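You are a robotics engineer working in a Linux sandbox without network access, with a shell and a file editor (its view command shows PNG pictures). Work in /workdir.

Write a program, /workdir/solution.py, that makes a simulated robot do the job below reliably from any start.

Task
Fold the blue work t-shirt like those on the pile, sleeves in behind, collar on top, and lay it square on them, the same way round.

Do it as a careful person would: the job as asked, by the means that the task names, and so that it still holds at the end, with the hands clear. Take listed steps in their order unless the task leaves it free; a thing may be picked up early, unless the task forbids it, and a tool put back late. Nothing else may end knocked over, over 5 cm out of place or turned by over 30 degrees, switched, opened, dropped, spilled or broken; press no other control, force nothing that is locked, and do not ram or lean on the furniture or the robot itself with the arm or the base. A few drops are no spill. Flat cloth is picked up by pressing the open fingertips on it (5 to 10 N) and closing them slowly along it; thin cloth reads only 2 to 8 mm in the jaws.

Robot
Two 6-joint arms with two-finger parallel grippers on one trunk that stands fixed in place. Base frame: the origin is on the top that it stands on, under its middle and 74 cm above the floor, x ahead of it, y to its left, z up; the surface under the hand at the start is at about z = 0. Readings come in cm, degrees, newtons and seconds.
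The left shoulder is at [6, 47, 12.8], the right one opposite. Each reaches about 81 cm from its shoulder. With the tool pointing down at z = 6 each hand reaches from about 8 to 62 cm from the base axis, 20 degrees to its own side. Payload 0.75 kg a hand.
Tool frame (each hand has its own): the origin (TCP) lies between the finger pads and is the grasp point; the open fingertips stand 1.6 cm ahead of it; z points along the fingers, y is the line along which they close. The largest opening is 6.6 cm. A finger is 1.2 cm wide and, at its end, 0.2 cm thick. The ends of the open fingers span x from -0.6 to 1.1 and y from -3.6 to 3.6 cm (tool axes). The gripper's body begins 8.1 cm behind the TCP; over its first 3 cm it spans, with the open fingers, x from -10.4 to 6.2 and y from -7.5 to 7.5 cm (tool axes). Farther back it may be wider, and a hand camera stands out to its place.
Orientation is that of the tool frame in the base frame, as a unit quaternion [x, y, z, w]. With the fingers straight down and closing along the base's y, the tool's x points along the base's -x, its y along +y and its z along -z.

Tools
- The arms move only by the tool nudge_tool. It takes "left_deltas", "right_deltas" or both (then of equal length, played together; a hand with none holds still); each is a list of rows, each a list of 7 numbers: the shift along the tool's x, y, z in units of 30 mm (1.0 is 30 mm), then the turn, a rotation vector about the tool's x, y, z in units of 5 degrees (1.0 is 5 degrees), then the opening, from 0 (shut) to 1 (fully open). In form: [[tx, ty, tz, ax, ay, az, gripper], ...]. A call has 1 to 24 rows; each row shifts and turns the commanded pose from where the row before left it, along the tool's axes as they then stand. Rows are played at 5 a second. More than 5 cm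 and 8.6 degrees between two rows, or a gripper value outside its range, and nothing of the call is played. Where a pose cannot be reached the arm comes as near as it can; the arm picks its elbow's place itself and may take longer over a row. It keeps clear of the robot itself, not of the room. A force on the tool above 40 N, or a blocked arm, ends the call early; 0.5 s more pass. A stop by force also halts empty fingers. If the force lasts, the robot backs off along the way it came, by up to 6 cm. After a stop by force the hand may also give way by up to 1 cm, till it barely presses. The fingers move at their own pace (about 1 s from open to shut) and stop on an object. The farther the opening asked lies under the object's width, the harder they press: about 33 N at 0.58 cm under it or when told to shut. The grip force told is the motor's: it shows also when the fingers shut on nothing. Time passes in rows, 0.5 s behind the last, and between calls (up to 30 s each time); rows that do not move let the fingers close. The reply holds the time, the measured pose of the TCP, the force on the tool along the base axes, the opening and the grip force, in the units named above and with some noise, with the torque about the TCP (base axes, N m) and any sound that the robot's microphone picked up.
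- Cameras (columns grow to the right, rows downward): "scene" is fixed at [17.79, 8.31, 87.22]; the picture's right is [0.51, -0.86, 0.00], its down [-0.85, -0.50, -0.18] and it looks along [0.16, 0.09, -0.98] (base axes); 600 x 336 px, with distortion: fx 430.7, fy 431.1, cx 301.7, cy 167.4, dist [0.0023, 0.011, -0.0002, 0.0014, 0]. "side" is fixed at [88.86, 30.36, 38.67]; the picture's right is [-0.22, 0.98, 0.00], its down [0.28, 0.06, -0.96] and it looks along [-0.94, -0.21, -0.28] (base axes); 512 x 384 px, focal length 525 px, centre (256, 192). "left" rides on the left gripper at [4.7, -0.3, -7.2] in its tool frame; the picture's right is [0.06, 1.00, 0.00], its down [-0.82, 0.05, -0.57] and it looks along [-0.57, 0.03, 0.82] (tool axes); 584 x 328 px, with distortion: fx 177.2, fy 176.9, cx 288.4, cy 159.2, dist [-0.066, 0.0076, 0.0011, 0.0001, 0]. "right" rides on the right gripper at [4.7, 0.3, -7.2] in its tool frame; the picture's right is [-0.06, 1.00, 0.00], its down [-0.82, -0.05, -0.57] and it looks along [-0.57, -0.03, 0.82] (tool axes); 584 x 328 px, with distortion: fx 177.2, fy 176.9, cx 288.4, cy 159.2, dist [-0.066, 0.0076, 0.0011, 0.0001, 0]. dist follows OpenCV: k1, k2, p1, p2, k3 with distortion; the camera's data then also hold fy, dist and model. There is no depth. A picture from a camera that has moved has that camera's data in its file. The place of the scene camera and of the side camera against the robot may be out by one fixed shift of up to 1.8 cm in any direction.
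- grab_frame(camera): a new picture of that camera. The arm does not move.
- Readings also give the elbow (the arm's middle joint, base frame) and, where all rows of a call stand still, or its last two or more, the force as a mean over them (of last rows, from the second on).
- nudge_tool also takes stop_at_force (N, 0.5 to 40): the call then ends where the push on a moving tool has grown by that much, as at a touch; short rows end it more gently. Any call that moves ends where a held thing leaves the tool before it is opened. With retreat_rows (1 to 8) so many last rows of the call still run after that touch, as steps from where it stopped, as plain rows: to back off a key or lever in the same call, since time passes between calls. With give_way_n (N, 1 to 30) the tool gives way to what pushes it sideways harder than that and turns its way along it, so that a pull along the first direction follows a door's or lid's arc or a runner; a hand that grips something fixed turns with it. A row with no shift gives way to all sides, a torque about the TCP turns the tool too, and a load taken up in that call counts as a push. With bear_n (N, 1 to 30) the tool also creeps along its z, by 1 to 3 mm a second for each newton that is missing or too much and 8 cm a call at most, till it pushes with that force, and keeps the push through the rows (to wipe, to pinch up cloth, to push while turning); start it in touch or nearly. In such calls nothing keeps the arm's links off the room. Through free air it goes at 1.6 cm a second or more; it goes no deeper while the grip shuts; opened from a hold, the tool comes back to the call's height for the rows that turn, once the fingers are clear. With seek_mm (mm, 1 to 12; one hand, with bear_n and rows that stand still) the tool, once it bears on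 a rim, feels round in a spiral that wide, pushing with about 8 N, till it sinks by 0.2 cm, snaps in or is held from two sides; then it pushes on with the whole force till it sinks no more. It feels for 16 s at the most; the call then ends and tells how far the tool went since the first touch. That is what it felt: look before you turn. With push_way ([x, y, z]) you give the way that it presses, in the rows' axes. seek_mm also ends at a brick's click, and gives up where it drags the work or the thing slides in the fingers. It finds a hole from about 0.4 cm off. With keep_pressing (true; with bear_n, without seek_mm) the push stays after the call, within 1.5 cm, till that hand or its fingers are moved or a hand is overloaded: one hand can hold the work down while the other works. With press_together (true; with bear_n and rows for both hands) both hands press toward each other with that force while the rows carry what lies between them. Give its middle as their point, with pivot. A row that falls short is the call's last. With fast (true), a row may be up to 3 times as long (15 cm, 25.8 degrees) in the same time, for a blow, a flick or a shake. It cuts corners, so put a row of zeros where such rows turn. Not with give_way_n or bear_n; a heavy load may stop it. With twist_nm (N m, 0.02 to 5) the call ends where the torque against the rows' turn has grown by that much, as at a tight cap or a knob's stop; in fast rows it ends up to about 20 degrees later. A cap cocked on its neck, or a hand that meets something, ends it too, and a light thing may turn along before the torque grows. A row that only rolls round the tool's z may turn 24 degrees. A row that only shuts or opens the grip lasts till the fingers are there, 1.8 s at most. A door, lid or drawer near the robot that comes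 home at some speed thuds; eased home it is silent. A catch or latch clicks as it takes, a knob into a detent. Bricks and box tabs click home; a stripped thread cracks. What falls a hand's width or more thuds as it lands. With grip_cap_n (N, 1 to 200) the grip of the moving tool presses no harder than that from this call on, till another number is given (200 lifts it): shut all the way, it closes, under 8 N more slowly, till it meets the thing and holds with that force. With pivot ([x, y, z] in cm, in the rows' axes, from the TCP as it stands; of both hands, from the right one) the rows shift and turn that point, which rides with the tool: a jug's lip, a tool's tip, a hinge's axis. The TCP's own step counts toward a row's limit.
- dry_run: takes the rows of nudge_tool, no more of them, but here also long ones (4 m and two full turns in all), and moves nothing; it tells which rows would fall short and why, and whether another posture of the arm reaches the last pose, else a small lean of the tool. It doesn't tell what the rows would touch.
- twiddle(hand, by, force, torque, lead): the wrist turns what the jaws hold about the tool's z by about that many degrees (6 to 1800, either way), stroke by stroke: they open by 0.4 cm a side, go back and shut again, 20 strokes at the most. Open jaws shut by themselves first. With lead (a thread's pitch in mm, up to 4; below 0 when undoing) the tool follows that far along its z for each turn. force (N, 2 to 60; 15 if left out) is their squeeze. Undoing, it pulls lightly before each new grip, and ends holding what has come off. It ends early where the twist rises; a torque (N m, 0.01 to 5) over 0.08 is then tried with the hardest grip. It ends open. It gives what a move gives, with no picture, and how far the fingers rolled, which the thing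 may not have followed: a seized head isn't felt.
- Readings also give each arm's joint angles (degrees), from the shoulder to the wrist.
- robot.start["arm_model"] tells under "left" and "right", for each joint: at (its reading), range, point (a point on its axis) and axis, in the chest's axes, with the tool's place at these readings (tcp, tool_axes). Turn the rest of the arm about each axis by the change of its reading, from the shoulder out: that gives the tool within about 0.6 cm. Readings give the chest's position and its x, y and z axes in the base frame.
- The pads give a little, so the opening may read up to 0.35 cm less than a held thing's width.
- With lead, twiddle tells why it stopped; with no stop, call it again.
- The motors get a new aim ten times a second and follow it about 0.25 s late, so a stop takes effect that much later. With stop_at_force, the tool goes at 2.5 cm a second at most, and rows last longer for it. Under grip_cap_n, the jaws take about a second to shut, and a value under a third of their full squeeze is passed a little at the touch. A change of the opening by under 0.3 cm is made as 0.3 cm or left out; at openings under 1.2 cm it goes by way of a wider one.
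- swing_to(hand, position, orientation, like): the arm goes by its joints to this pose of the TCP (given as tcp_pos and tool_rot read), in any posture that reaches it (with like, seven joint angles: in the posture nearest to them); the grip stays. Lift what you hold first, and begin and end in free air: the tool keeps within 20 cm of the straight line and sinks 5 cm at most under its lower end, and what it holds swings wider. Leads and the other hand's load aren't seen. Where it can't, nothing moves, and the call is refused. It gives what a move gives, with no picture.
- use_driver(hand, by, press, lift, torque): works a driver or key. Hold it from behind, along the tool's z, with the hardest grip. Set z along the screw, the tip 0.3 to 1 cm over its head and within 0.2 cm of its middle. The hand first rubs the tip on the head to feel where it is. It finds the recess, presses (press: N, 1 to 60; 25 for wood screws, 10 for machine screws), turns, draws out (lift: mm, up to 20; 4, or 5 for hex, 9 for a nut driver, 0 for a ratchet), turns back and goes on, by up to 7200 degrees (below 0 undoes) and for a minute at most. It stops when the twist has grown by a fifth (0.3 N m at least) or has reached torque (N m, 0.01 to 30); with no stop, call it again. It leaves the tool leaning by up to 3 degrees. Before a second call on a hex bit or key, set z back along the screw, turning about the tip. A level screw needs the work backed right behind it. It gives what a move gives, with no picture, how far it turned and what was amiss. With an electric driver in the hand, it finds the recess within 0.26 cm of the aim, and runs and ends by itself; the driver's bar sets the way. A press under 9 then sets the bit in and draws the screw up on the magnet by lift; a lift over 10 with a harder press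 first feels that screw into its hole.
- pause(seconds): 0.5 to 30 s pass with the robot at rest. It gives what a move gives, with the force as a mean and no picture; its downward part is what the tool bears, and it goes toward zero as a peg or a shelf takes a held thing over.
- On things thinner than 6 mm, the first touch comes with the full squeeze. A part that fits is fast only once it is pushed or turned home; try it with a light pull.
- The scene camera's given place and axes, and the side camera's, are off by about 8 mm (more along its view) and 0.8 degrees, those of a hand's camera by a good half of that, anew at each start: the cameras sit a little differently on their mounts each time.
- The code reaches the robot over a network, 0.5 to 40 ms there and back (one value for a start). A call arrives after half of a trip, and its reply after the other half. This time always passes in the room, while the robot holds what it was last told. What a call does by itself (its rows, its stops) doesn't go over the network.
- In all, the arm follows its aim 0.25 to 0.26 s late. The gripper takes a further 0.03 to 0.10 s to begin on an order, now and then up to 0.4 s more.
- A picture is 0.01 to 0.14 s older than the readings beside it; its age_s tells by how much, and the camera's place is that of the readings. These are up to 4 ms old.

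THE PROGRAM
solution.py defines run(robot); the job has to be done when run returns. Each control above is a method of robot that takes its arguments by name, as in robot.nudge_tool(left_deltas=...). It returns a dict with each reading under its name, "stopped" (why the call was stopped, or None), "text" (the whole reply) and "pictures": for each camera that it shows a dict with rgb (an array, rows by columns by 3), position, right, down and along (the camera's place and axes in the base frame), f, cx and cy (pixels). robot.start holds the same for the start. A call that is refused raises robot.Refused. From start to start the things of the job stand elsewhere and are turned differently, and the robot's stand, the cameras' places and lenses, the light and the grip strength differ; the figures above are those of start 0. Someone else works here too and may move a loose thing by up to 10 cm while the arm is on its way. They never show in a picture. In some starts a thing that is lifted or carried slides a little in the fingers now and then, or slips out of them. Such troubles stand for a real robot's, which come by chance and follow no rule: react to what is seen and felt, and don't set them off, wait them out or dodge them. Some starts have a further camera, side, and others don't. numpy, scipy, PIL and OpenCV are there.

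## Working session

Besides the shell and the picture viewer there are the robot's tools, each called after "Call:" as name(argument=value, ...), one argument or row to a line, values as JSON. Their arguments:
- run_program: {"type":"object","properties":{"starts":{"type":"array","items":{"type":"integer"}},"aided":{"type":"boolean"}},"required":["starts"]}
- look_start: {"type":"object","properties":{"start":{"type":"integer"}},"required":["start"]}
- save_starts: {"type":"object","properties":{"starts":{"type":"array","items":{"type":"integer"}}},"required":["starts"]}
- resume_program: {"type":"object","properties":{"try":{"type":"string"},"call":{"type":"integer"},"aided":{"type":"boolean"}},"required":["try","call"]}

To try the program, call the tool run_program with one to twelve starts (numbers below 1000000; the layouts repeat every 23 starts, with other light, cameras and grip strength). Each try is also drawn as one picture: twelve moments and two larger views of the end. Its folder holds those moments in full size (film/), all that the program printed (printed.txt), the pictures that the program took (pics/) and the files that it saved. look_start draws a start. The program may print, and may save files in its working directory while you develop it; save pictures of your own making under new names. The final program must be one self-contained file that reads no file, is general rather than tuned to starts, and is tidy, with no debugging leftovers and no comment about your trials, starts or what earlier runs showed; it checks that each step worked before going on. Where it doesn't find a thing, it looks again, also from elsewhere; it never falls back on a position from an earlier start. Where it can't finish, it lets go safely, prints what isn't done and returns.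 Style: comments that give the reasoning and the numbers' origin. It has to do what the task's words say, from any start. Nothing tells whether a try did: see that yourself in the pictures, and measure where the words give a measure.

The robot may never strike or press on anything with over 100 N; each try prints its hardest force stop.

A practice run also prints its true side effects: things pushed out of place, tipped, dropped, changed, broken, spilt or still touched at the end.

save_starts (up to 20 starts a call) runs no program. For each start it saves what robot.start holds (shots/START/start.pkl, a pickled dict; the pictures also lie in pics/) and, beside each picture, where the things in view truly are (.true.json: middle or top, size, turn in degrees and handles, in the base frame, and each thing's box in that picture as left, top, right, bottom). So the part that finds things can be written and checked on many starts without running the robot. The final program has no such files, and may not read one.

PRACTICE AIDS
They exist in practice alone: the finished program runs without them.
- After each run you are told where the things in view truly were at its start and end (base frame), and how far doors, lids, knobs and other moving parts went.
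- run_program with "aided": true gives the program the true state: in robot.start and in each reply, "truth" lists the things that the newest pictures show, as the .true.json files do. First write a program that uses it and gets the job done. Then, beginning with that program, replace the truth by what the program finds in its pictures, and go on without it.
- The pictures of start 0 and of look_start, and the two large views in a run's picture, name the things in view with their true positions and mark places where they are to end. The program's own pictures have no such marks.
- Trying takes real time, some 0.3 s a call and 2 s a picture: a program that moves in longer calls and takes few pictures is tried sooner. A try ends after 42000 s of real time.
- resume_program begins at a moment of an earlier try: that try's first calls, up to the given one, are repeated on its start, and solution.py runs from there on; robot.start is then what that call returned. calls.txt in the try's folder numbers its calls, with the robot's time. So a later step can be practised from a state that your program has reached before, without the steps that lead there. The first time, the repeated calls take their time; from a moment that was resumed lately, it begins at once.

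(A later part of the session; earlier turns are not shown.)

View /workdir/out/a.png

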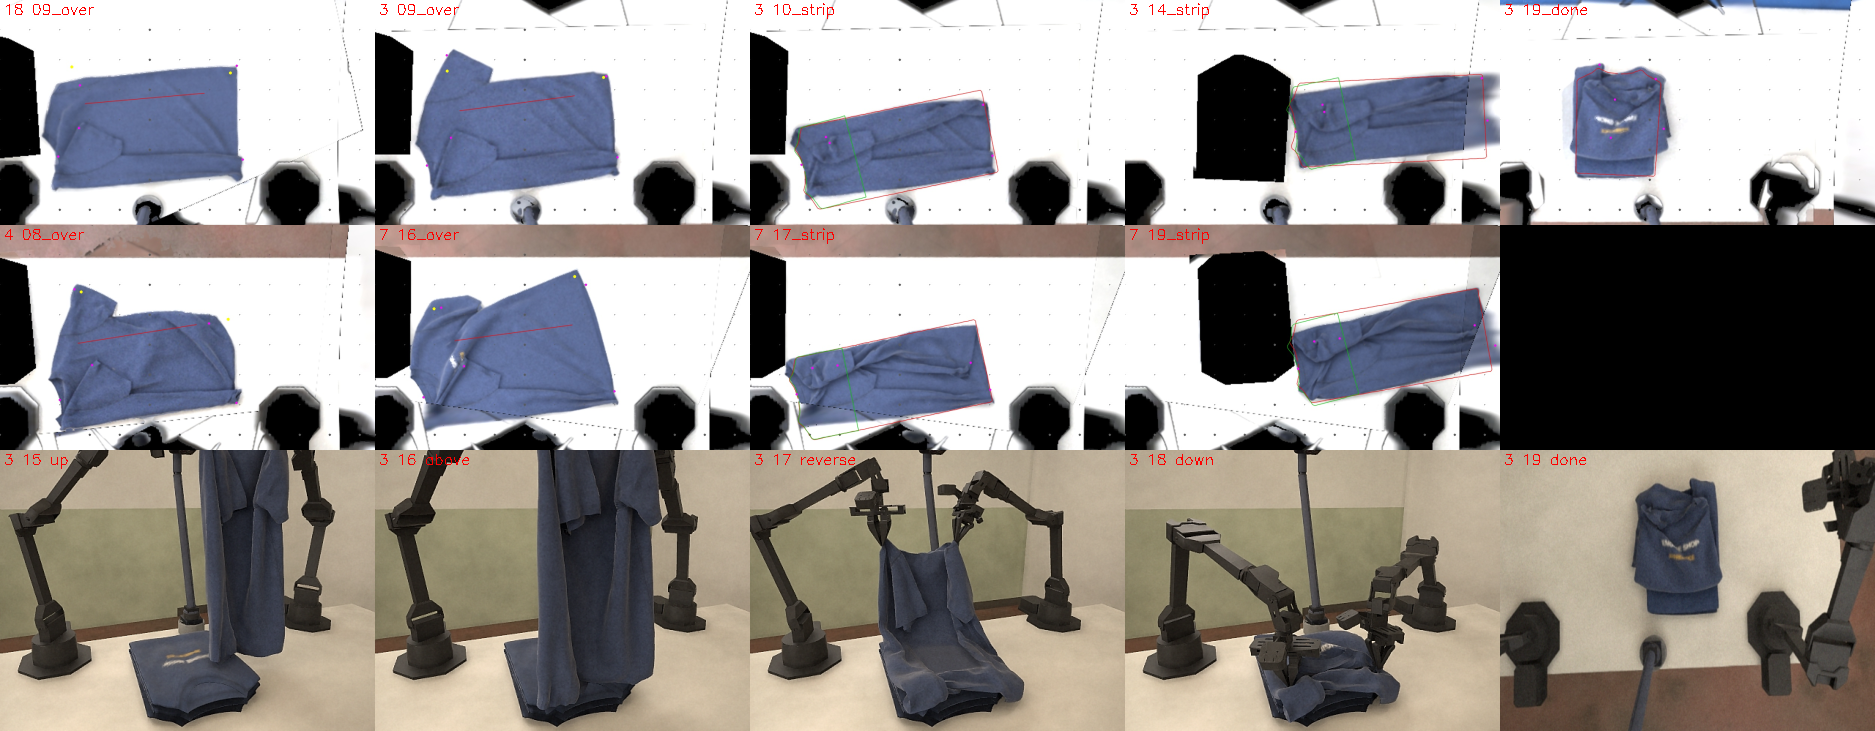

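```bash
cd /workdir; for s in 5 14 3; do echo == $s; grep -v truth runs/013_start$s/log.txt | awk '/tuck|strip|packet/{f=1;t=$3} f&&/^t=/&&/P\[/&&/N\[/&&!/o6\./{print t, $0; n++; if(n>=2){f=0;n=0}}' | sed 's/ w=[0-9]*//; s/e\[[^]]*\] //g; s/\.0,/,/g; s/, /,/g' | cut -c1-150; done; grep -h "truth" runs/013_start5/log.txt | tail -9 | cut -c1-260
```

```text
== 5
tuck t=90.5 n=15 P[12.9,30.6,1.4,-89.0] t0 F[-3,4,23.0] o0.24 N[14.4,-28.3,1.4,91.0] t0 F[-4,-4,20.0] o0.36
tuck t=93.2 n=11 P[46,31.7,54,-89.0] t62 F[9,-4,11.0] o0.22 N[46,-27.7,54,91.0] t64 F[-1,0,-4.0] o0.36
tuck t=112.2 n=15 P[42.4,31.3,1,-91.8] t0 F[1,-0,12.0] o0.79 N[41.8,-29.7,1,88.2] t0 F[2,2,14.0] o0.86
tuck t=116.3 n=18 P[43.4,31.5,2.2,-91.8] t0 F[-10,4,3.0] o0.34 N[42.8,-30,2.2,88.2] t0 F[-10,-4,3.0] o0.29
strip t=129.4 n=17 P[17.3,-0.5,1.3,1.8] t0 F[-1,-1,15.0] o0.91 N[40.5,0.2,1.3,1.8] t0 F[5,8,11.0] o0.86
strip t=134.8 n=25 P[54,-7,39,-90.0] t85 F[-16,17,-8.0] o0.22 N[54,-31,39,-90.0] t39 F[2,0,7.0] o0.22
packet t=165.2 n=18 P[17,-6.1,1.8,-91.8] t12 F[2,-3,11.0] o0.41 N[16.2,-31.7,2.2,88.2] t12 F[5,4,-0.0] o0.29
packet t=170.6 n=28 P[15.7,26.3,41.9,-92.1] t12 F[2,-7,9.0] o0.36 N[14.8,0.2,41.9,87.9] t40 F[-2,-8,-6.0] o0.29
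== 14
tuck t=89.1 n=15 P[11.8,27.5,1.4,-86.7] t0 F[-2,5,26.0] o0.85 N[15.7,-30.1,1.4,93.3] t0 F[-1,-1,15.0] o0.84
tuck t=91.9 n=11 P[46,29.1,54,-86.7] t64 F[10,-5,14.0] o0.32 N[46,-29.1,54,93.3] t64 F[10,6,13.0] o0.25
tuck t=110.5 n=15 P[41.8,29.3,1,-90.4] t0 F[-2,0,11.0] o0.31 N[41,-29.5,1,89.6] t0 F[-1,0,9.0] o0.74
tuck t=114.7 n=18 P[42.8,29.5,2.2,-90.4] t0 F[-10,5,5.0] o0.31 N[42,-29.8,2.2,89.6] t0 F[-9,-4,4.0] o0.24
strip t=123.4 n=17 P[19.1,-1.2,1.3,-0.4] t0 F[3,-8,17.0] o0.27 N[38.1,-1.3,1.3,-0.4] t0 F[-8,-10,6.0] o0.22
strip t=128.8 n=25 P[53.8,-9,38.9,-90.0] t91 F[-17,19,-8.0] o0.22 N[54,-28.8,39,-90.0] t40 F[-12,-6,-11.0] o0.2
packet t=170.7 n=18 P[15.2,-8,1.8,-90.4] t12 F[3,-0,11.0] o0.28 N[15.1,-29.8,2.2,89.6] t12 F[0,-0,3.0] o0.28
packet t=176.0 n=28 P[55.7,24.8,41.9,-81.8] t52 F[-9,5,-7.0] o0.22 N[58.9,2.7,41.9,98.2] t94 F[-18,-15,-9.0] o0.27
== 3
tuck t=80.9 n=15 P[13.8,26.5,1.4,-89.8] t0 F[-1,2,18.0] o0.85 N[14.5,-31.7,1.4,90.2] t0 F[-0,-1,14.0] o0.22
tuck t=83.6 n=11 P[46,29.4,54,-89.8] t63 F[6,-4,8.0] o0.21 N[46,-29.4,54,90.2] t63 F[-3,-0,-9.0] o0.22
tuck t=98.0 n=15 P[41.4,30.3,1,-87.3] t0 F[-1,1,11.0] o0.36 N[43.9,-28.5,1,92.7] t0 F[5,3,12.0] o0.24
tuck t=102.1 n=18 P[42.4,30.6,2.2,-87.3] t0 F[-10,4,2.0] o0.36 N[45,-28.7,2.2,92.7] t0 F[-10,-4,2.0] o0.24
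strip t=115.4 n=17 P[19.5,-2,1.3,2.7] t0 F[-1,4,6.0] o0.2 N[38.3,-1.1,1.3,2.7] t0 F[1,2,12.0] o0.83
strip t=120.8 n=25 P[53.8,-9.1,38.9,-90.0] t91 F[-10,10,-4.0] o0.2 N[54,-28.7,39,-90.0] t40 F[-4,-2,-1.0] o0.21
packet t=166.9 n=18 P[16.4,-10.6,1.8,-86.8] t12 F[-2,9,7.0] o0.43 N[17.4,-28.2,2.1,93.2] t12 F[4,1,1.0] o0.36
packet t=172.2 n=28 P[59.2,19,41.9,-90.7] t64 F[1,-0,3.0] o0.42 N[59,0.7,41.9,89.3] t88 F[-1,0,1.0] o0.36
  # truth {'centre': [32.8, -19.2, 1.5], 'own_corners': [[47.1, -33.9, 1.6], [46.7, -6.9, 2.9], [45.6, -8.4, 2.1], [43.6, -31.3, 1.3]], 'neck': [44.7, -19.3, 0.2], 'lies_open': 0.35, 'top_z': 5.3} [41.4, 54.0, 4.9] 84.0
  # truth {'centre': [32.8, -19.2, 1.5], 'own_corners': [[47.1, -33.9, 1.6], [46.7, -7.2, 2.8], [45.5, -8.5, 2.2], [43.6, -31.3, 1.3]], 'neck': [44.7, -19.3, 0.2], 'lies_open': 0.34, 'top_z': 5.2} None None
  # truth {'centre': [16.3, 14.3, 22.4], 'own_corners': [[22.0, 0.4, 8.5], [23.7, 27.1, 12.1], [19.2, 24.7, 11.4], [17.7, 2.5, 10.1]], 'neck': [15.4, 16.4, 2.6], 'lies_open': 0.12, 'top_z': 42.1} None None
  # truth {'centre': [38.6, 13.5, 6.4], 'own_corners': [[23.7, 0.7, 6.1], [32.0, 27.1, 5.1], [28.3, 25.6, 6.5], [25.3, 1.9, 6.9]], 'neck': [20.2, 16.3, 8.2], 'lies_open': 0.37, 'top_z': 9.6} [38.7, 12.4, 4.9] 87.0
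  # truth {'centre': [38.5, 13.5, 6.3], 'own_corners': [[23.7, 0.7, 6.1], [32.0, 27.1, 5.1], [28.3, 25.6, 6.4], [25.3, 1.9, 6.8]], 'neck': [19.8, 16.2, 8.0], 'lies_open': 0.37, 'top_z': 9.6} None None
  # truth {'centre': [38.5, 13.5, 6.3], 'own_corners': [[23.7, 0.7, 6.1], [32.0, 27.1, 5.1], [28.3, 25.6, 6.4], [25.3, 1.9, 6.8]], 'neck': [19.8, 16.2, 8.0], 'lies_open': 0.37, 'top_z': 9.6} None None
  # truth {'centre': [39.9, 21.5, 6.2], 'own_corners': [[23.2, 11.2, 6.1], [35.7, 36.0, 5.1], [31.8, 35.1, 6.4], [25.0, 12.1, 6.9]], 'neck': [21.9, 27.2, 8.0], 'lies_open': 0.37, 'top_z': 9.6} None None
  # truth {'centre': [30.3, 23.9, 6.2], 'own_corners': [[13.4, 14.0, 6.2], [26.3, 38.5, 5.1], [22.4, 37.6, 6.5], [15.3, 14.8, 6.9]], 'neck': [12.2, 29.9, 7.9], 'lies_open': 0.37, 'top_z': 9.6} [30.2, 22.8, 4.9] 77.0
  # truth {'centre': [29.4, 19.2, 6.2], 'own_corners': [[12.7, 9.0, 6.2], [25.2, 33.7, 5.1], [21.4, 32.8, 6.4], [14.6, 9.8, 6.9]], 'neck': [11.3, 24.9, 7.9], 'lies_open': 0.37, 'top_z': 9.6} None None
```

```bash
cd /workdir; for d in runs/013_start* runs/010_start{8,11,12,13,18}; do echo $(basename $d) $(grep -h "# table" $d/log.txt | head -1 | cut -c10-90); done; sed -n '/t=12[0-9]/,/packet/p' runs/013_start5/log.txt | grep -v truth | cut -c1-120 | head -5; awk '$2>105 && $2<136' runs/013_start5/calls.txt | tr '\n' ';'
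```

```text
013_start0 [58.9, nan, nan, 59.4] pile [36.3, 60.2, 94.6] 0.7692307829856873
013_start1 [59.7, 28.6, 69.5, nan] pile [32.6, 23.6, 82.7] 1.0
013_start10 [59.4, 28.3, nan, 88.8] pile [35.0, 28.5, 87.4] 1.0
013_start14 [nan, 4.9, nan, 64.6] pile [28.1, -18.1, -93.3] 1.0
013_start16 [59.4, nan, nan, 59.7] pile [35.8, 63.3, 90.4] 0.4615384638309479
013_start19 [nan, 4.7, nan, 64.8] pile [27.4, -17.2, -91.9] 1.0
013_start2 [73.8, 4.7, nan, 64.9] pile [29.5, -14.9, -105.9] 1.0
013_start3 [nan, 4.9, nan, nan] pile [30.7, -22.8, -100.9] 1.0
013_start4 [59.1, 18.6, nan, nan] pile [36.0, 54.2, 93.3] 0.7644230723381042
013_start5 [59.6, nan, 69.6, nan] pile [30.5, 19.8, 78.5] 1.0
013_start7 [59.3, 28.9, nan, nan] pile [34.7, 34.2, 101.9] 1.0
013_start9 [59.2, 28.5, nan, nan] pile [29.0, 19.6, 73.2] 0.9903846383094788
010_start8 [54.7, nan, 65.0, nan] pile [28.2, 15.7, 83.0] 1.0
010_start11 [59.5, 28.5, 69.8, nan] pile [28.0, 17.4, 85.4] 1.0
010_start12 [73.1, 4.9, 64.7, nan] pile [26.7, 13.1, 272.0] 1.0
010_start13 [59.9, 28.0, 69.9, 89.4] pile [34.4, 21.7, 102.6] 1.0
010_start18 [nan, 4.8, 64.5, nan] pile [24.5, 21.6, 273.8] 1.0
t=129.4 w=1737 n=17 P[17.3, -0.5, 1.3, 1.8] t0 e[0.2, -0.3, 0.8] F[-1.0, -1.0, 15.0] o0.91 N[40.5, 0.2, 1.3, 1.8] t0 e[0
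t=134.8 w=1821 n=25 P[54.0, -7.0, 39.0, -90.0] t85 e[0.1, -0.2, -1.0] F[-16.0, 17.0, -8.0] o0.22 N[54.0, -31.0, 39.0, -9
t=135.5 w=1830 n=25 P[54.0, -7.0, 39.0, -90.0] t85 e[0.1, -0.2, -1.0] F[-14.0, 17.0, -8.0] o0.22 N[54.0, -31.0, 39.0, -9
  # 10 hang
t=139.1 w=1892 n=15 P[15.0, -7.0, 3.0, -90.0] t12 e[0.8, 0.2, -0.8] F[5.0, -15.0, 4.0] o0.22 N[15.0, -31.0, 3.0, -90.0] 
61 112.2 s nudge_tool;62 116.3 s nudge_tool;63 118.2 s nudge_tool;64 119.4 s nudge_tool;65 119.4 s grab_frame;66 119.5 s grab_frame;67 119.5 s grab_frame;68 129.4 s nudge_tool;69 134.8 s nudge_tool;70 135.5 s nudge_tool;71 135.5 s grab_frame;72 135.6 s grab_frame;
```

```bash
cd /workdir; ls; wc -l src/*.py tools/*.py; ls runs | tail -30
```

```text
old
out
pics
runs
shots
solution.py
src
start0
tools
  151 src/arms.py
   42 src/dbg.py
  448 src/job.py
  128 src/motion.py
  163 src/sight.py
  146 src/vision.py
   98 src/xlib.py
    7 tools/ed.py
   12 tools/ev.py
   14 tools/heaps.py
   13 tools/lay.py
    5 tools/lg.py
   19 tools/lk.py
   11 tools/lobes.py
   30 tools/mock.py
   30 tools/mock2.py
   14 tools/ov.py
   21 tools/ov2.py
   26 tools/ov3.py
   16 tools/pst.py
   20 tools/rp.py
   14 tools/sh.py
   13 tools/sm.py
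   20 tools/t_pile.py
   17 tools/t_reg.py
    9 tools/t_tip.py
   12 tools/vs.py
   27 tools/vw.py
 1526 total
011_start2
011_start3
011_start4
011_start5
011_start7
011_start9
012_start0
012_start1
012_start10
012_start14
012_start16
012_start19
012_start2
012_start3
012_start4
012_start5
012_start7
012_start9
013_start0
013_start1
013_start10
013_start14
013_start16
013_start19
013_start2
013_start3
013_start4
013_start5
013_start7
013_start9
```

```bash
cd /workdir; cat src/job.py
```

```text
from arms import *
import copy

LOOKOUT = {h: [30, 50 * SIGN[h], 40, -90 * SIGN[h], 0, 1] for h in BOTH}
INSET = 1.9
LOOP = 0.
SIDE_SPANS = 50.5, 64.
CAP = 170  # DBG
U, V = SHIRT.u, SHIRT.v

def inward(plan, tip):
    near = GRID[plan.cloth & (np.linalg.norm(GRID - tip, axis=-1) < 4)]
    if not len(near):
        raise Stopped('no cloth where it should lie')
    return unit(near.mean(0) - tip)

def bluntness(plan, scale=3):
    return np.where(plan.cloth, cv2.GaussianBlur(plan.cloth.astype(np.float32), (0, 0), scale * PX), np.inf)

def least(cost):
    return GRID[np.unravel_index(cost.argmin(), cost.shape)]

def tips(plan):
    """Tips of the cloth's outline, the sharpest first."""
    around, found = bluntness(plan), []
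    around = np.where(around < .45, around - .7 * bluntness(plan, 10).clip(0, 1), np.inf)
    while len(found) < 6 and around.min() < np.inf:
        found.append(least(around))
        around[np.linalg.norm(GRID - found[-1], axis=-1) < 8] = np.inf
    return found

def hem_corners(plan):
    part = np.hypot(U - HALF_BODY, V - LENGTH) < 22
    points = SHIRT.points[part] - [HALF_BODY, -LENGTH]
    pose, share = plan.fit(points, SHIRT.normals[part], plan.search(points, SHIRT.normals[part], range(0, 360, 10)))
    log('  # corner', rr(pose), round(share, 2))  # DBG
    return [pose[:2]] if share > .9 else []

def at_tip(plan, tip, inset):
    into = inward(plan, tip)
    return (*(tip + inset * into), angle(into) + 90)

def edge_at(plan, pose, side, v):
    """u of the cloth's edge on one side."""
    return local(pose, plan.rim(spot(pose, 0, v), pose[2] + 90 - 90 * side))[0]

class Job:
    def __init__(s, robot):
        s.robot, s.arms = robot, Arms(robot)
        s.table = s.pile = s.scene = None
        s.misses, s.avoid = 0, np.full(2, 999.)

    def mirror(s):
        s.arms.swap()
        s.scene.mirror()
        s.table = s.table[[0, 1, 3, 2]]
        s.pile, s.home, s.avoid = mirrored(s.pile), mirrored(s.home), s.avoid * [1, -1]

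    def face_pile(s):
        if s.home[1] < 0:
            s.mirror()

    def views(s, hands=BOTH):
        a = s.arms
        if any(np.abs(a.pose[h] - LOOKOUT[h]).max() > 1 for h in hands):
            a.go({h: LOOKOUT[h] for h in hands}, step=13)
        cameras = ['scene'] + [a.name[h] for h in hands]
        replies = [s.robot.grab_frame(camera=c) for c in cameras]
        remember(s, replies)  # DBG
        views = [View(r['pictures'][c], a.side) for r, c in zip(replies, cameras)]
        if s.scene is None:
            s.table = register(views, np.array([SCENE_SPREAD] + [HAND_SPREAD] * len(hands)))
            s.scene = copy.copy(views[0])
        else:
            views[0].pos, views[0].axes = s.scene.pos, s.scene.axes
            if hands:
                register(views[1:], np.array([HAND_SPREAD] * len(hands)), s.table)
        return views

    def look(s, hands=BOTH, z=.4, hanging=False):
        return Plan(s.views(hands), s.table, z, s.pile, hanging)

    def survey(s):
        s.arms.go({h: [None, None, max(28, s.arms.pose[h][2])] for h in BOTH})
        views = s.views()
        s.pile, cover = find_pile(views, s.table)
        s.home = s.pile.copy()
        s.square = 90. if wrap(s.pile[2]) > 0 else -90.
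        log('  # table', rr(s.table), 'pile', rr(s.pile), cover)  # DBG

    def see_pile(s, guess, top=PILE_TOP):
        views = s.views()
        s.pile, cover = find_pile(views, s.table, guess, top)
        if s.pile is None:
            s.pile = guess
        log('  # pile', rr(s.pile), 'wanted', rr(guess), round(cover, 2))  # DBG
        return views

    def push_pile(s, shift, turn, lengthwise):
        a, pile = s.arms, s.pile
        way = unit(turned(shift, -pile[2]))
        axis = int(lengthwise)
        normal = np.eye(2)[axis] * np.sign(way[axis])
        depth = (HALF_FOLDED + .1 if not lengthwise else 17.7 if way[1] > 0 else 16.5) + .9
        turn = np.clip(wrap(turn), *np.array([-.5, .5]) * np.linalg.norm(shift))
        aside = 170 * np.radians(turn) / np.linalg.norm(shift) * np.array([way[1], -way[0]])
        touch = aside - way * (depth + aside @ normal) / (way @ normal)
        end = pile + [*shift, turn]
        start, stop = placed(pile, touch - 3.3 * normal), placed(end, touch)
        twist = a.twist_for(P, (start + stop) / 2, pile[2] + 90 - 90 * axis, 0)
        a.go({P: [*start, 17, twist, 0, 1]}, {P: [*start, 2.3]}, ease=58.5)
        a.go({P: [*placed(pile, touch)]}, {P: [*stop, 2.3, twist + turn]}, {'rows': 1}, step=2.8, ease=58.5)
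        a.go({P: [*placed(end, touch - 3.3 * normal), 2.8]}, {P: [None, None, 21]}, {P: LOOKOUT[P]}, ease=58.5)
        return end

    def slide_pile(s, goal, tolerance, top=PILE_TOP):
        views, clear = None, 39.
        for _ in range(8):
            shift = goal[:2] - s.pile[:2]
            across, along = np.abs(turned(shift, -s.pile[2]))
            if max(across, along) < tolerance:
                break
            axis = heading(s.pile[2] + 90)
            passes_plate = across > 5 and max(goal[1], s.pile[1]) > 27 and min(goal[1], s.pile[1]) < 66
            if passes_plate and s.pile[0] < clear - 2:
                shift, lengthwise = axis * (clear + .5 - s.pile[0]) / axis[0], True
            elif passes_plate and goal[0] < clear - 1:
                shift, lengthwise = np.array([clear - 1 - s.pile[0], shift[1]]), False
            elif min(across, along) < .4 * max(across, along):
                lengthwise = along > across
            else:
                lengthwise = shift[0] > 0
                shift = axis * (shift @ axis) if lengthwise else shift - axis * (shift @ axis)
            try:
                guess = s.push_pile(shift, goal[2] - s.pile[2], lengthwise)
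            except Stopped as why:
                log('STOPPED push', why)  # DBG
                s.arms.go({P: [*(s.arms.pose[P][:2] - 2 * unit(shift)), None]}, {P: [None, None, 21]})
                guess, clear = s.pile + [*shift / 2, 0], clear + 3
            views = s.see_pile(guess, top)
        return views or s.views()

    def make_room(s):
        if abs(s.pile[1]) < 49:
            s.face_pile()
            end = np.nan_to_num(s.table[2], nan=99)
            s.slide_pile(np.array([39., min(53, end - 12), s.square]), 2.5)

    def middle(s, margin=0.):
        return min(0., s.pile[1] - 51) - margin if s.pile[1] > 0 else 2. + margin / 2

    def pair(s, x, y, z, span):
        return {h: [np.broadcast_to(x, 2)[i], y + SIGN[h] * span / 2, z, None, 0] for i, h in enumerate(BOTH)}

    def stretch(s, x, y, z, span, step, most):
        a = s.arms
        way = s.pair(x, y, z, span)
        a.go({h: [None, None, max(15, a.pose[h][2]), None, 0] for h in BOTH}, {h: way[h][:3] + [OUT, 0] for h in BOTH}, step=7)
        while True:
            reached = np.linalg.norm(a.at(P) - a.at(N))
            if span - reached > 2 or span >= most:
                log('  # span', round(reached, 1))  # DBG
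                return reached
            span += step
            a.go(s.pair(x, y, z, span))

    def take_corner(s, views):
        a = s.arms
        plan = Plan(views, s.table, pile=s.pile, hanging=True)
        fresh = [tip for tip in tips(plan) if np.linalg.norm(tip - s.avoid) > 11]
        spots = [at_tip(plan, tip, 2.6) for tip in hem_corners(plan) + fresh]
        note('heap', plan, dots=[p[:2] for p in spots[:2]])  # DBG
        hands = sorted(BOTH, key=lambda h: a.name[h])
        choices = [(p, [h for h in hands if can_pinch(h, np.array(p[:2]), 34)]) for p in spots if p[0] < s.far_edge() - 2]
        choices = [(p, able[0]) for p, able in choices if able]
        if not choices:
            raise Stopped('no corner of the shirt is in reach')
        place, hand = choices[s.misses % len(choices)]
        s.misses += 1
        a.pinch({hand: place}, wish=20 * np.cos(np.radians(place[2] - 90 - azimuth(hand, place))), above=14)
        a.go({hand: [None, None, 25, None, 0]}, step=6)
        s.misses = 0
        if hand == P:
            s.mirror()

    def put_down(s, x, y):
        a = s.arms
        a.go({N: [x, y, 5, OUT]}, step=6)
        s.avoid = np.array([x, y])
        a.release([N])

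    def far_edge(s):
        return np.nan_to_num(s.table[0], nan=70)

    def take_tail(s):
        a = s.arms
        a.go({N: [None, None, max(25, a.pose[N][2]), None, 0]}, {N: [26, -26, 79, OUT]}, {N: [22, -13, 77.5, OUT], 'step': 3}, {'rows': 3}, step=8)
        snap(s, 'hang', ('scene',))  # DBG
        a.go({N: [32, -44, 50, OUT]}, step=4.9)
        plan = s.look([P], hanging=True)
        cloth = GRID[plan.cloth]
        if not len(cloth):
            raise Stopped('the tail is not to be seen')
        place = at_tip(plan, cloth[(cloth @ [-.2, 1]).argmax()], 3.5)
        note('tail', plan, dots=[place[:2]])  # DBG
        if not can_pinch(P, np.array(place[:2]), 30):
            s.put_down(36, 12)
            raise Stopped('the tail is out of reach')
        a.pinch({P: place})
        return s.stretch(36, s.middle(5), 52, 54, 4.5, 76)

    def turn_over(s, plan, pose, hem):
        near = edge_at(plan, pose, -1, 14) + 3
        spots = {P: (*s.below_shoulder(plan, pose, max(near, -19)), pose[2]), N: (*spot(hem, HALF_BODY - 2.2, LENGTH - 2.2), hem[2] + 45)}
        note('turn', plan, dots=[p[:2] for p in spots.values()])  # DBG
        s.arms.pinch(spots)
        return s.stretch(36, s.middle(5), 52, 62, 4, 76)

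    def trail(s, span):
        a = s.arms
        if span > SIDE_SPANS[1]:
            y = s.middle(6)
            a.go(s.pair(28, y, 47, span), {'rows': 1}, s.pair([51, 52], y, 9, span), step=4.9)
        else:
            a.go(s.pair(25, 2, 77, span - 1), {'rows': 5}, step=7)
            a.go(s.pair(30, 5, 62, span - 1), s.pair([58, 52], 10, 34, span - 1), s.pair([64, 58], 10, 14, span - 1), step=4.9)
        a.release([P], up=6)
        return s.look([P], hanging=True)

    def next_hold(s, plan, span):
        """Where the free hand is to pinch, and the span that is sure to be slack there."""
        held = s.arms.pose[N][:2]
        if span > SIDE_SPANS[1]:
            part = (U < 5) & (V < 34)
            pose = plan.search(SHIRT.points[part], SHIRT.normals[part], range(10, 70, 5), (np.array([-HALF_BODY, -LENGTH]), held, 12))
            pose, share = plan.fit_near(SHIRT, pose, -18, 6, 17)
        else:
            part = (U > -20) & (U < 14) & (V < 7)
            pose = plan.search(SHIRT.points[part], SHIRT.normals[part], range(60, 111, 5), (np.zeros(2), np.array([24, 8]), 14))
            pose, share = plan.fit_part(part, pose)
        away = np.linalg.norm(GRID - held, axis=-1)
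        cost = GRID @ [1, .4 * (span < SIDE_SPANS[1])] + 60 * bluntness(plan)
        place = (*spot(pose, -17.2, 4.9 + 2.2), pose[2] + 20) if share > .9 else at_tip(plan, least(np.where((away > 25) & (away < 56) & (GRID[..., 0] > 11), cost, np.inf)), 3.)
        note('lobe', plan, [placed(pose, SHIRT.corners)], [place[:2]], pose=pose, share=share)  # DBG
        return place, 50 if share > .9 else max(28, np.linalg.norm(place[:2] - held) - 3)

    def lay_by_side(s, span):
        a = s.arms
        for _ in range(3):
            if SIDE_SPANS[0] < span < SIDE_SPANS[1]:
                break
            place, slack = s.next_hold(s.trail(span), span)
            s.cap()  # DBG
            if not a.holds(N):
                raise Stopped('the corner has slipped out')
            a.pinch({P: place})
            span = s.stretch(46, s.middle(), 54, slack, 4, 76)
        s.lay(min(span, 62) - 1, np.array([11, 8]))
        s.avoid = a.pose[N][:2].copy()

    def cap(s):  # DBG
        if s.arms.last['time'] > CAP: raise Stopped('dev cap fold')  # DBG

    def lay(s, span, ends):
        a, y = s.arms, s.middle()
        a.go(s.pair(66, y, 52, span), {'rows': 2}, step=5)
        a.go(s.pair(ends + 39, y, 33, span), s.pair(ends + 19, y, 11, span), s.pair(ends + 5, y, 3, span), s.pair(ends, y, 2.2, span), step=4.9)
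        a.release(BOTH)

    def find_flat(s, plan):
        part = (U > -12) & (U < 30)
        pose = plan.search(SHIRT.points[part], SHIRT.normals[part], range(-30, 31, 5), (np.zeros(2), np.array([31, 32]), 25))
        pose, _ = plan.fit_part(part, pose)
        top, top_share = plan.fit_part((U > -11) & (U < 20) & (V < 7), pose)
        hem, hem_share = plan.fit_part((U > -10) & (V > 48), pose)
        axis = top[:2] - spot(hem, 0, LENGTH)
        pose = np.r_[top[:2], angle(axis) - 90]
        flat = min(top_share, hem_share) > .8 and abs(np.linalg.norm(axis) - LENGTH) < 6
        u, v = np.moveaxis(local(pose, GRID) * [1, -1], -1, 0)
        chest = plan.cloth & (plan.distance < -2) & (np.abs(u) < 11) & (np.abs(v - 20) < 8)
        white, yellow = plan.ink(chest) if flat else ([], [])
        if plan.area > 1500:  # DBG
            note('laid', plan, [placed(top, SHIRT.points[V < 30]), placed(hem, SHIRT.points[V > 35])], pose=pose, turns=[top[2], hem[2]], length=np.linalg.norm(axis), shares=[top_share, hem_share], yellow=len(yellow) / PX**2, ink=local(pose, white.mean(0)) if len(white) else [], near=[edge_at(plan, pose, -1, v) for v in (8, 20, 34, 48, 58)], far=[edge_at(plan, pose, 1, v) for v in (34, 48, 58)])  # DBG
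        return flat, len(yellow) > 2 * PX**2, pose, hem

    def see_flat(s):
        """Look for the shirt lying open, with its collar to either side."""
        views = s.views()
        for _ in range(2):
            plan = Plan(views, s.table, pile=s.pile)
            found = s.find_flat(plan)
            if found[0]:
                break
            s.mirror()
            for v in views:
                v.mirror()
        return (plan, *found)

    def spread(s):
        a = s.arms
        for _ in range(3):
            if a.holds(N):
                span = s.take_tail()
            elif a.holds(P):
                s.mirror()
                span = s.take_tail()
                s.mirror()
            else:
                plan, flat, face_up, pose, hem = s.see_flat()
                if flat and face_up and max(edge_at(plan, pose, -1, v) for v in (10, 55)) < -12.5:
                    return plan, pose
                s.cap()  # DBG
                if flat:
                    span = s.turn_over(plan, pose, hem)
                else:
                    s.take_corner(plan.views)
                    span = s.take_tail()
            s.lay_by_side(span)
        raise Stopped('the shirt does not lie flat yet')

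    def below_shoulder(s, plan, pose, u):
        return plan.rim(spot(pose, u, 12), pose[2] + 90) - (INSET + .2) * heading(pose[2] + 90)

    def take_line(s, plan, pose, u_top, u_hem):
        spots = {P: s.below_shoulder(plan, pose, u_top), N: plan.rim(spot(pose, u_hem, 50), pose[2] - 90) + INSET * heading(pose[2] + 90)}
        note('tuck', plan, dots=list(spots.values()), u=[u_top, u_hem])  # DBG
        s.arms.pinch({h: (*spots[h], pose[2]) for h in BOTH})
        return spots, np.linalg.norm(spots[P] - spots[N]) + .5

    def fold_near(s, plan, pose):
        a = s.arms
        spots, span = s.take_line(plan, pose, -14.7, -14.2)
        a.go({h: [*spots[h], 15] for h in BOTH}, s.pair(46, s.middle(), 54, span), step=7)
        s.lay(span, np.array([13.5, 13.5]))

    def fold_far(s):
        a, plan, height = s.arms, s.look(), 21
        flat, face_up, pose, _ = s.find_flat(plan)
        top, hem = edge_at(plan, pose, -1, 9), edge_at(plan, pose, -1, 56)
        if not (flat and face_up and abs(top + HALF_FOLDED) < 4 and abs(hem + HALF_FOLDED) < 5):
            raise Stopped('the first side is not folded in')
        spots, span = s.take_line(plan, pose, (top + 3 * HALF_FOLDED) / 2 + .5, hem + 2 * HALF_FOLDED)
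        along, inward, centre = unit(spots[P] - spots[N]), -heading(pose[2]), (spots[P] + spots[N]) / 2
        def line(back, z):
            return {h: [*(centre + back * inward + SIGN[h] * span / 2 * along), z, None, 0] for h in BOTH}
        a.go(line(2.5, 5), line(height - 1, height), {'rows': 2}, line(6, 6.5), line(-1, 2.2), {'rows': 1}, step=4.5)
        a.release(BOTH)
        return pose

    def carry(s, half):
        a = s.arms
        held = angle(a.pose[P][:2] - a.pose[N][:2])
        twist = {h: a.pose[h][3] for h in BOTH}
        def line(middle, z, turn):
            return {h: [*(middle + SIGN[h] * half * heading(turn)), z, twist[h] + wrap(turn - held), 12, 0] for h in BOTH}
        return line, held

    def fold_across(s, pose):
        a = s.arms
        if s.home[1] < 0:
            s.mirror()
            pose = mirrored(pose)
        plan = s.look(z=.7)
        top, share = plan.fit_part((np.abs(U) < 11.5) & (V < 12), pose)
        pose[:2] = top[:2]
        edges = np.array([[edge_at(plan, pose, side, v) for v in (8, 20, 34, 48, 58)] for side in (-1, 1)])
        toward = s.square > 0
        v = FOLDED_LENGTH + .8 + (LOOP if toward else -LOOP)
        spots = {h: spot(pose, edge_at(plan, pose, side, v) - 2.1 * side, v) for h, side in zip(BOTH, (1, -1) if toward else (-1, 1))}
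        note('strip', plan, [placed(top, SHIRT.points[(np.abs(U) < 14) & (V < 12)])], list(spots.values()), share=share, left=edges[0], right=edges[1])  # DBG
        if np.abs(edges[1] - edges[0] - 27)[:3].max() > 7:
            raise Stopped('the sides are not folded in')
        a.pinch({h: (*spots[h], pose[2] + 90) for h in BOTH}, z=.3)
        line, held = s.carry(np.linalg.norm(spots[P] - spots[N]) / 2 + .3)
        middle = (spots[P] + spots[N]) / 2
        swing = [line(middle + (np.array([36, -12]) - middle) * k, 41, held + wrap(90 - held) * k) for k in (.25, .5, .75, 1)]
        a.go(line(middle, 41, held), *swing, line(np.array([54, -19]), 39, 90), {'rows': 3}, step=4.5)
        snap(s, 'hang')  # DBG
        a.go(line(np.array([21, -19]), 6.5, 90), line(np.array([15, -19]), 3, 90), {'rows': 1}, step=4)
        a.release(BOTH)

    def find_packet(s, plan, middle):
        fold = [plan.rim(middle + [-8, y], 180) for y in (-8, 8)]
        pose = np.r_[(fold[0] + fold[1]) / 2, angle(fold[1] - fold[0])]
        sides = np.array([[edge_at(plan, pose, side, v) for v in (5, 15, 25)] for side in (-1, 1)])
        pose[:2] = spot(pose, sides[:, 0].mean(), 0)
        length = [-local(pose, plan.rim(spot(pose, u + sides[:, 2].mean() - sides[:, 0].mean(), 15), pose[2] - 90))[1] for u in (-7.3, 0, 7.3)]
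        note('packet', plan, [[spot(pose, -14, 0), spot(pose, 14, 0)]], pose=pose, left=sides[0], right=sides[1], length=length)  # DBG
        return pose, sides[1, 0] - sides[0, 0], np.mean(length[::2]) + .4

    def stack(s):
        a = s.arms
        plan = s.look(z=1.5)
        pose, width, length = s.find_packet(plan, np.array([30, -19]))
        if abs(width - 27) > 7 or abs(length - FOLDED_LENGTH) > 9:
            raise Stopped('the cross fold has not held')
        clear = max(spot(pose, width / 2, v)[1] for v in (0, length))
        s.slide_pile(np.array([36., clear + HALF_FOLDED + 2.5, s.square]), 2.)
        bite = (1., 2.5)[ST % 2]
        a.pinch({h: (*spot(pose, SIGN[h] * (width / 2 - 2.3), bite), pose[2] + 90) for h in BOTH}, z=.7, above=12, wish=12, gap=.65)
        line, held = s.carry(width / 2 - 2)
        turn = 90 + wrap(s.pile[2] - s.square)
        def over(v, z):
            return line(spot(s.pile, 0, v - FOLDED_LENGTH / 2), PILE_TOP + z, turn)
        end = (FOLDED_LENGTH + length) / 2 - LOOP
        a.go(line(spot(pose, 0, 4), 10, held), line(spot(pose, 0, 22), 36, held), line(spot(pose, 0, 22), PILE_TOP + 41, held), over(-5, 41), over(-5, 36), {'rows': 4}, step=4.5)
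        snap(s, 'above')  # DBG
        a.go(over(end - 6, 6.5), over(end, 3.2), {'rows': 1}, step=3.5, ease=58.5)
        snap(s, 'down')  # DBG
        a.release(BOTH)
        plan = Plan(s.views(), s.table, PILE_TOP + 1.5)
        note('done', plan, [placed(s.pile, PILE.points)], pile=s.pile)  # DBG
        snap(s, 'end', ('side',))  # DBG

    def recover(s):
        a = s.arms
        keep = [h for h in BOTH if a.holds(h)][-1:]
        for h in BOTH:
            if h not in keep and a.pose[h][5] < 1:
                a.release([h], up=max(0, 16 - a.pose[h][2]))
        if keep and abs(s.pile[1]) < 45:
            y = -18 * np.sign(s.pile[1])
            a.go({keep[0]: [28, 10 * SIGN[keep[0]], 66, OUT]}, {keep[0]: [24, y, 48, OUT]}, {keep[0]: [20, y, 14, OUT]}, step=6)
            a.release(keep)

def run(robot):
    job = Job(robot)
    job.survey()
    for _ in range(10):
        try:
            job.make_room()
            job.fold_near(*job.spread())
            job.fold_across(job.fold_far())
            job.stack()
            break
        except Stopped as why:
            log('STOPPED', why)  # DBG
            if 'fold' in str(why): break  # DBG
            try:
                job.recover()
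            except Stopped as why:
                log('STOPPED in recover', why)  # DBG
    else:
        print('Not done')
        return  # DBG
    if abs(job.pile[1]) > 45: return  # DBG
    job.face_pile()
    job.slide_pile(job.home, 1.8, PILE_TOP + 1.5)
```

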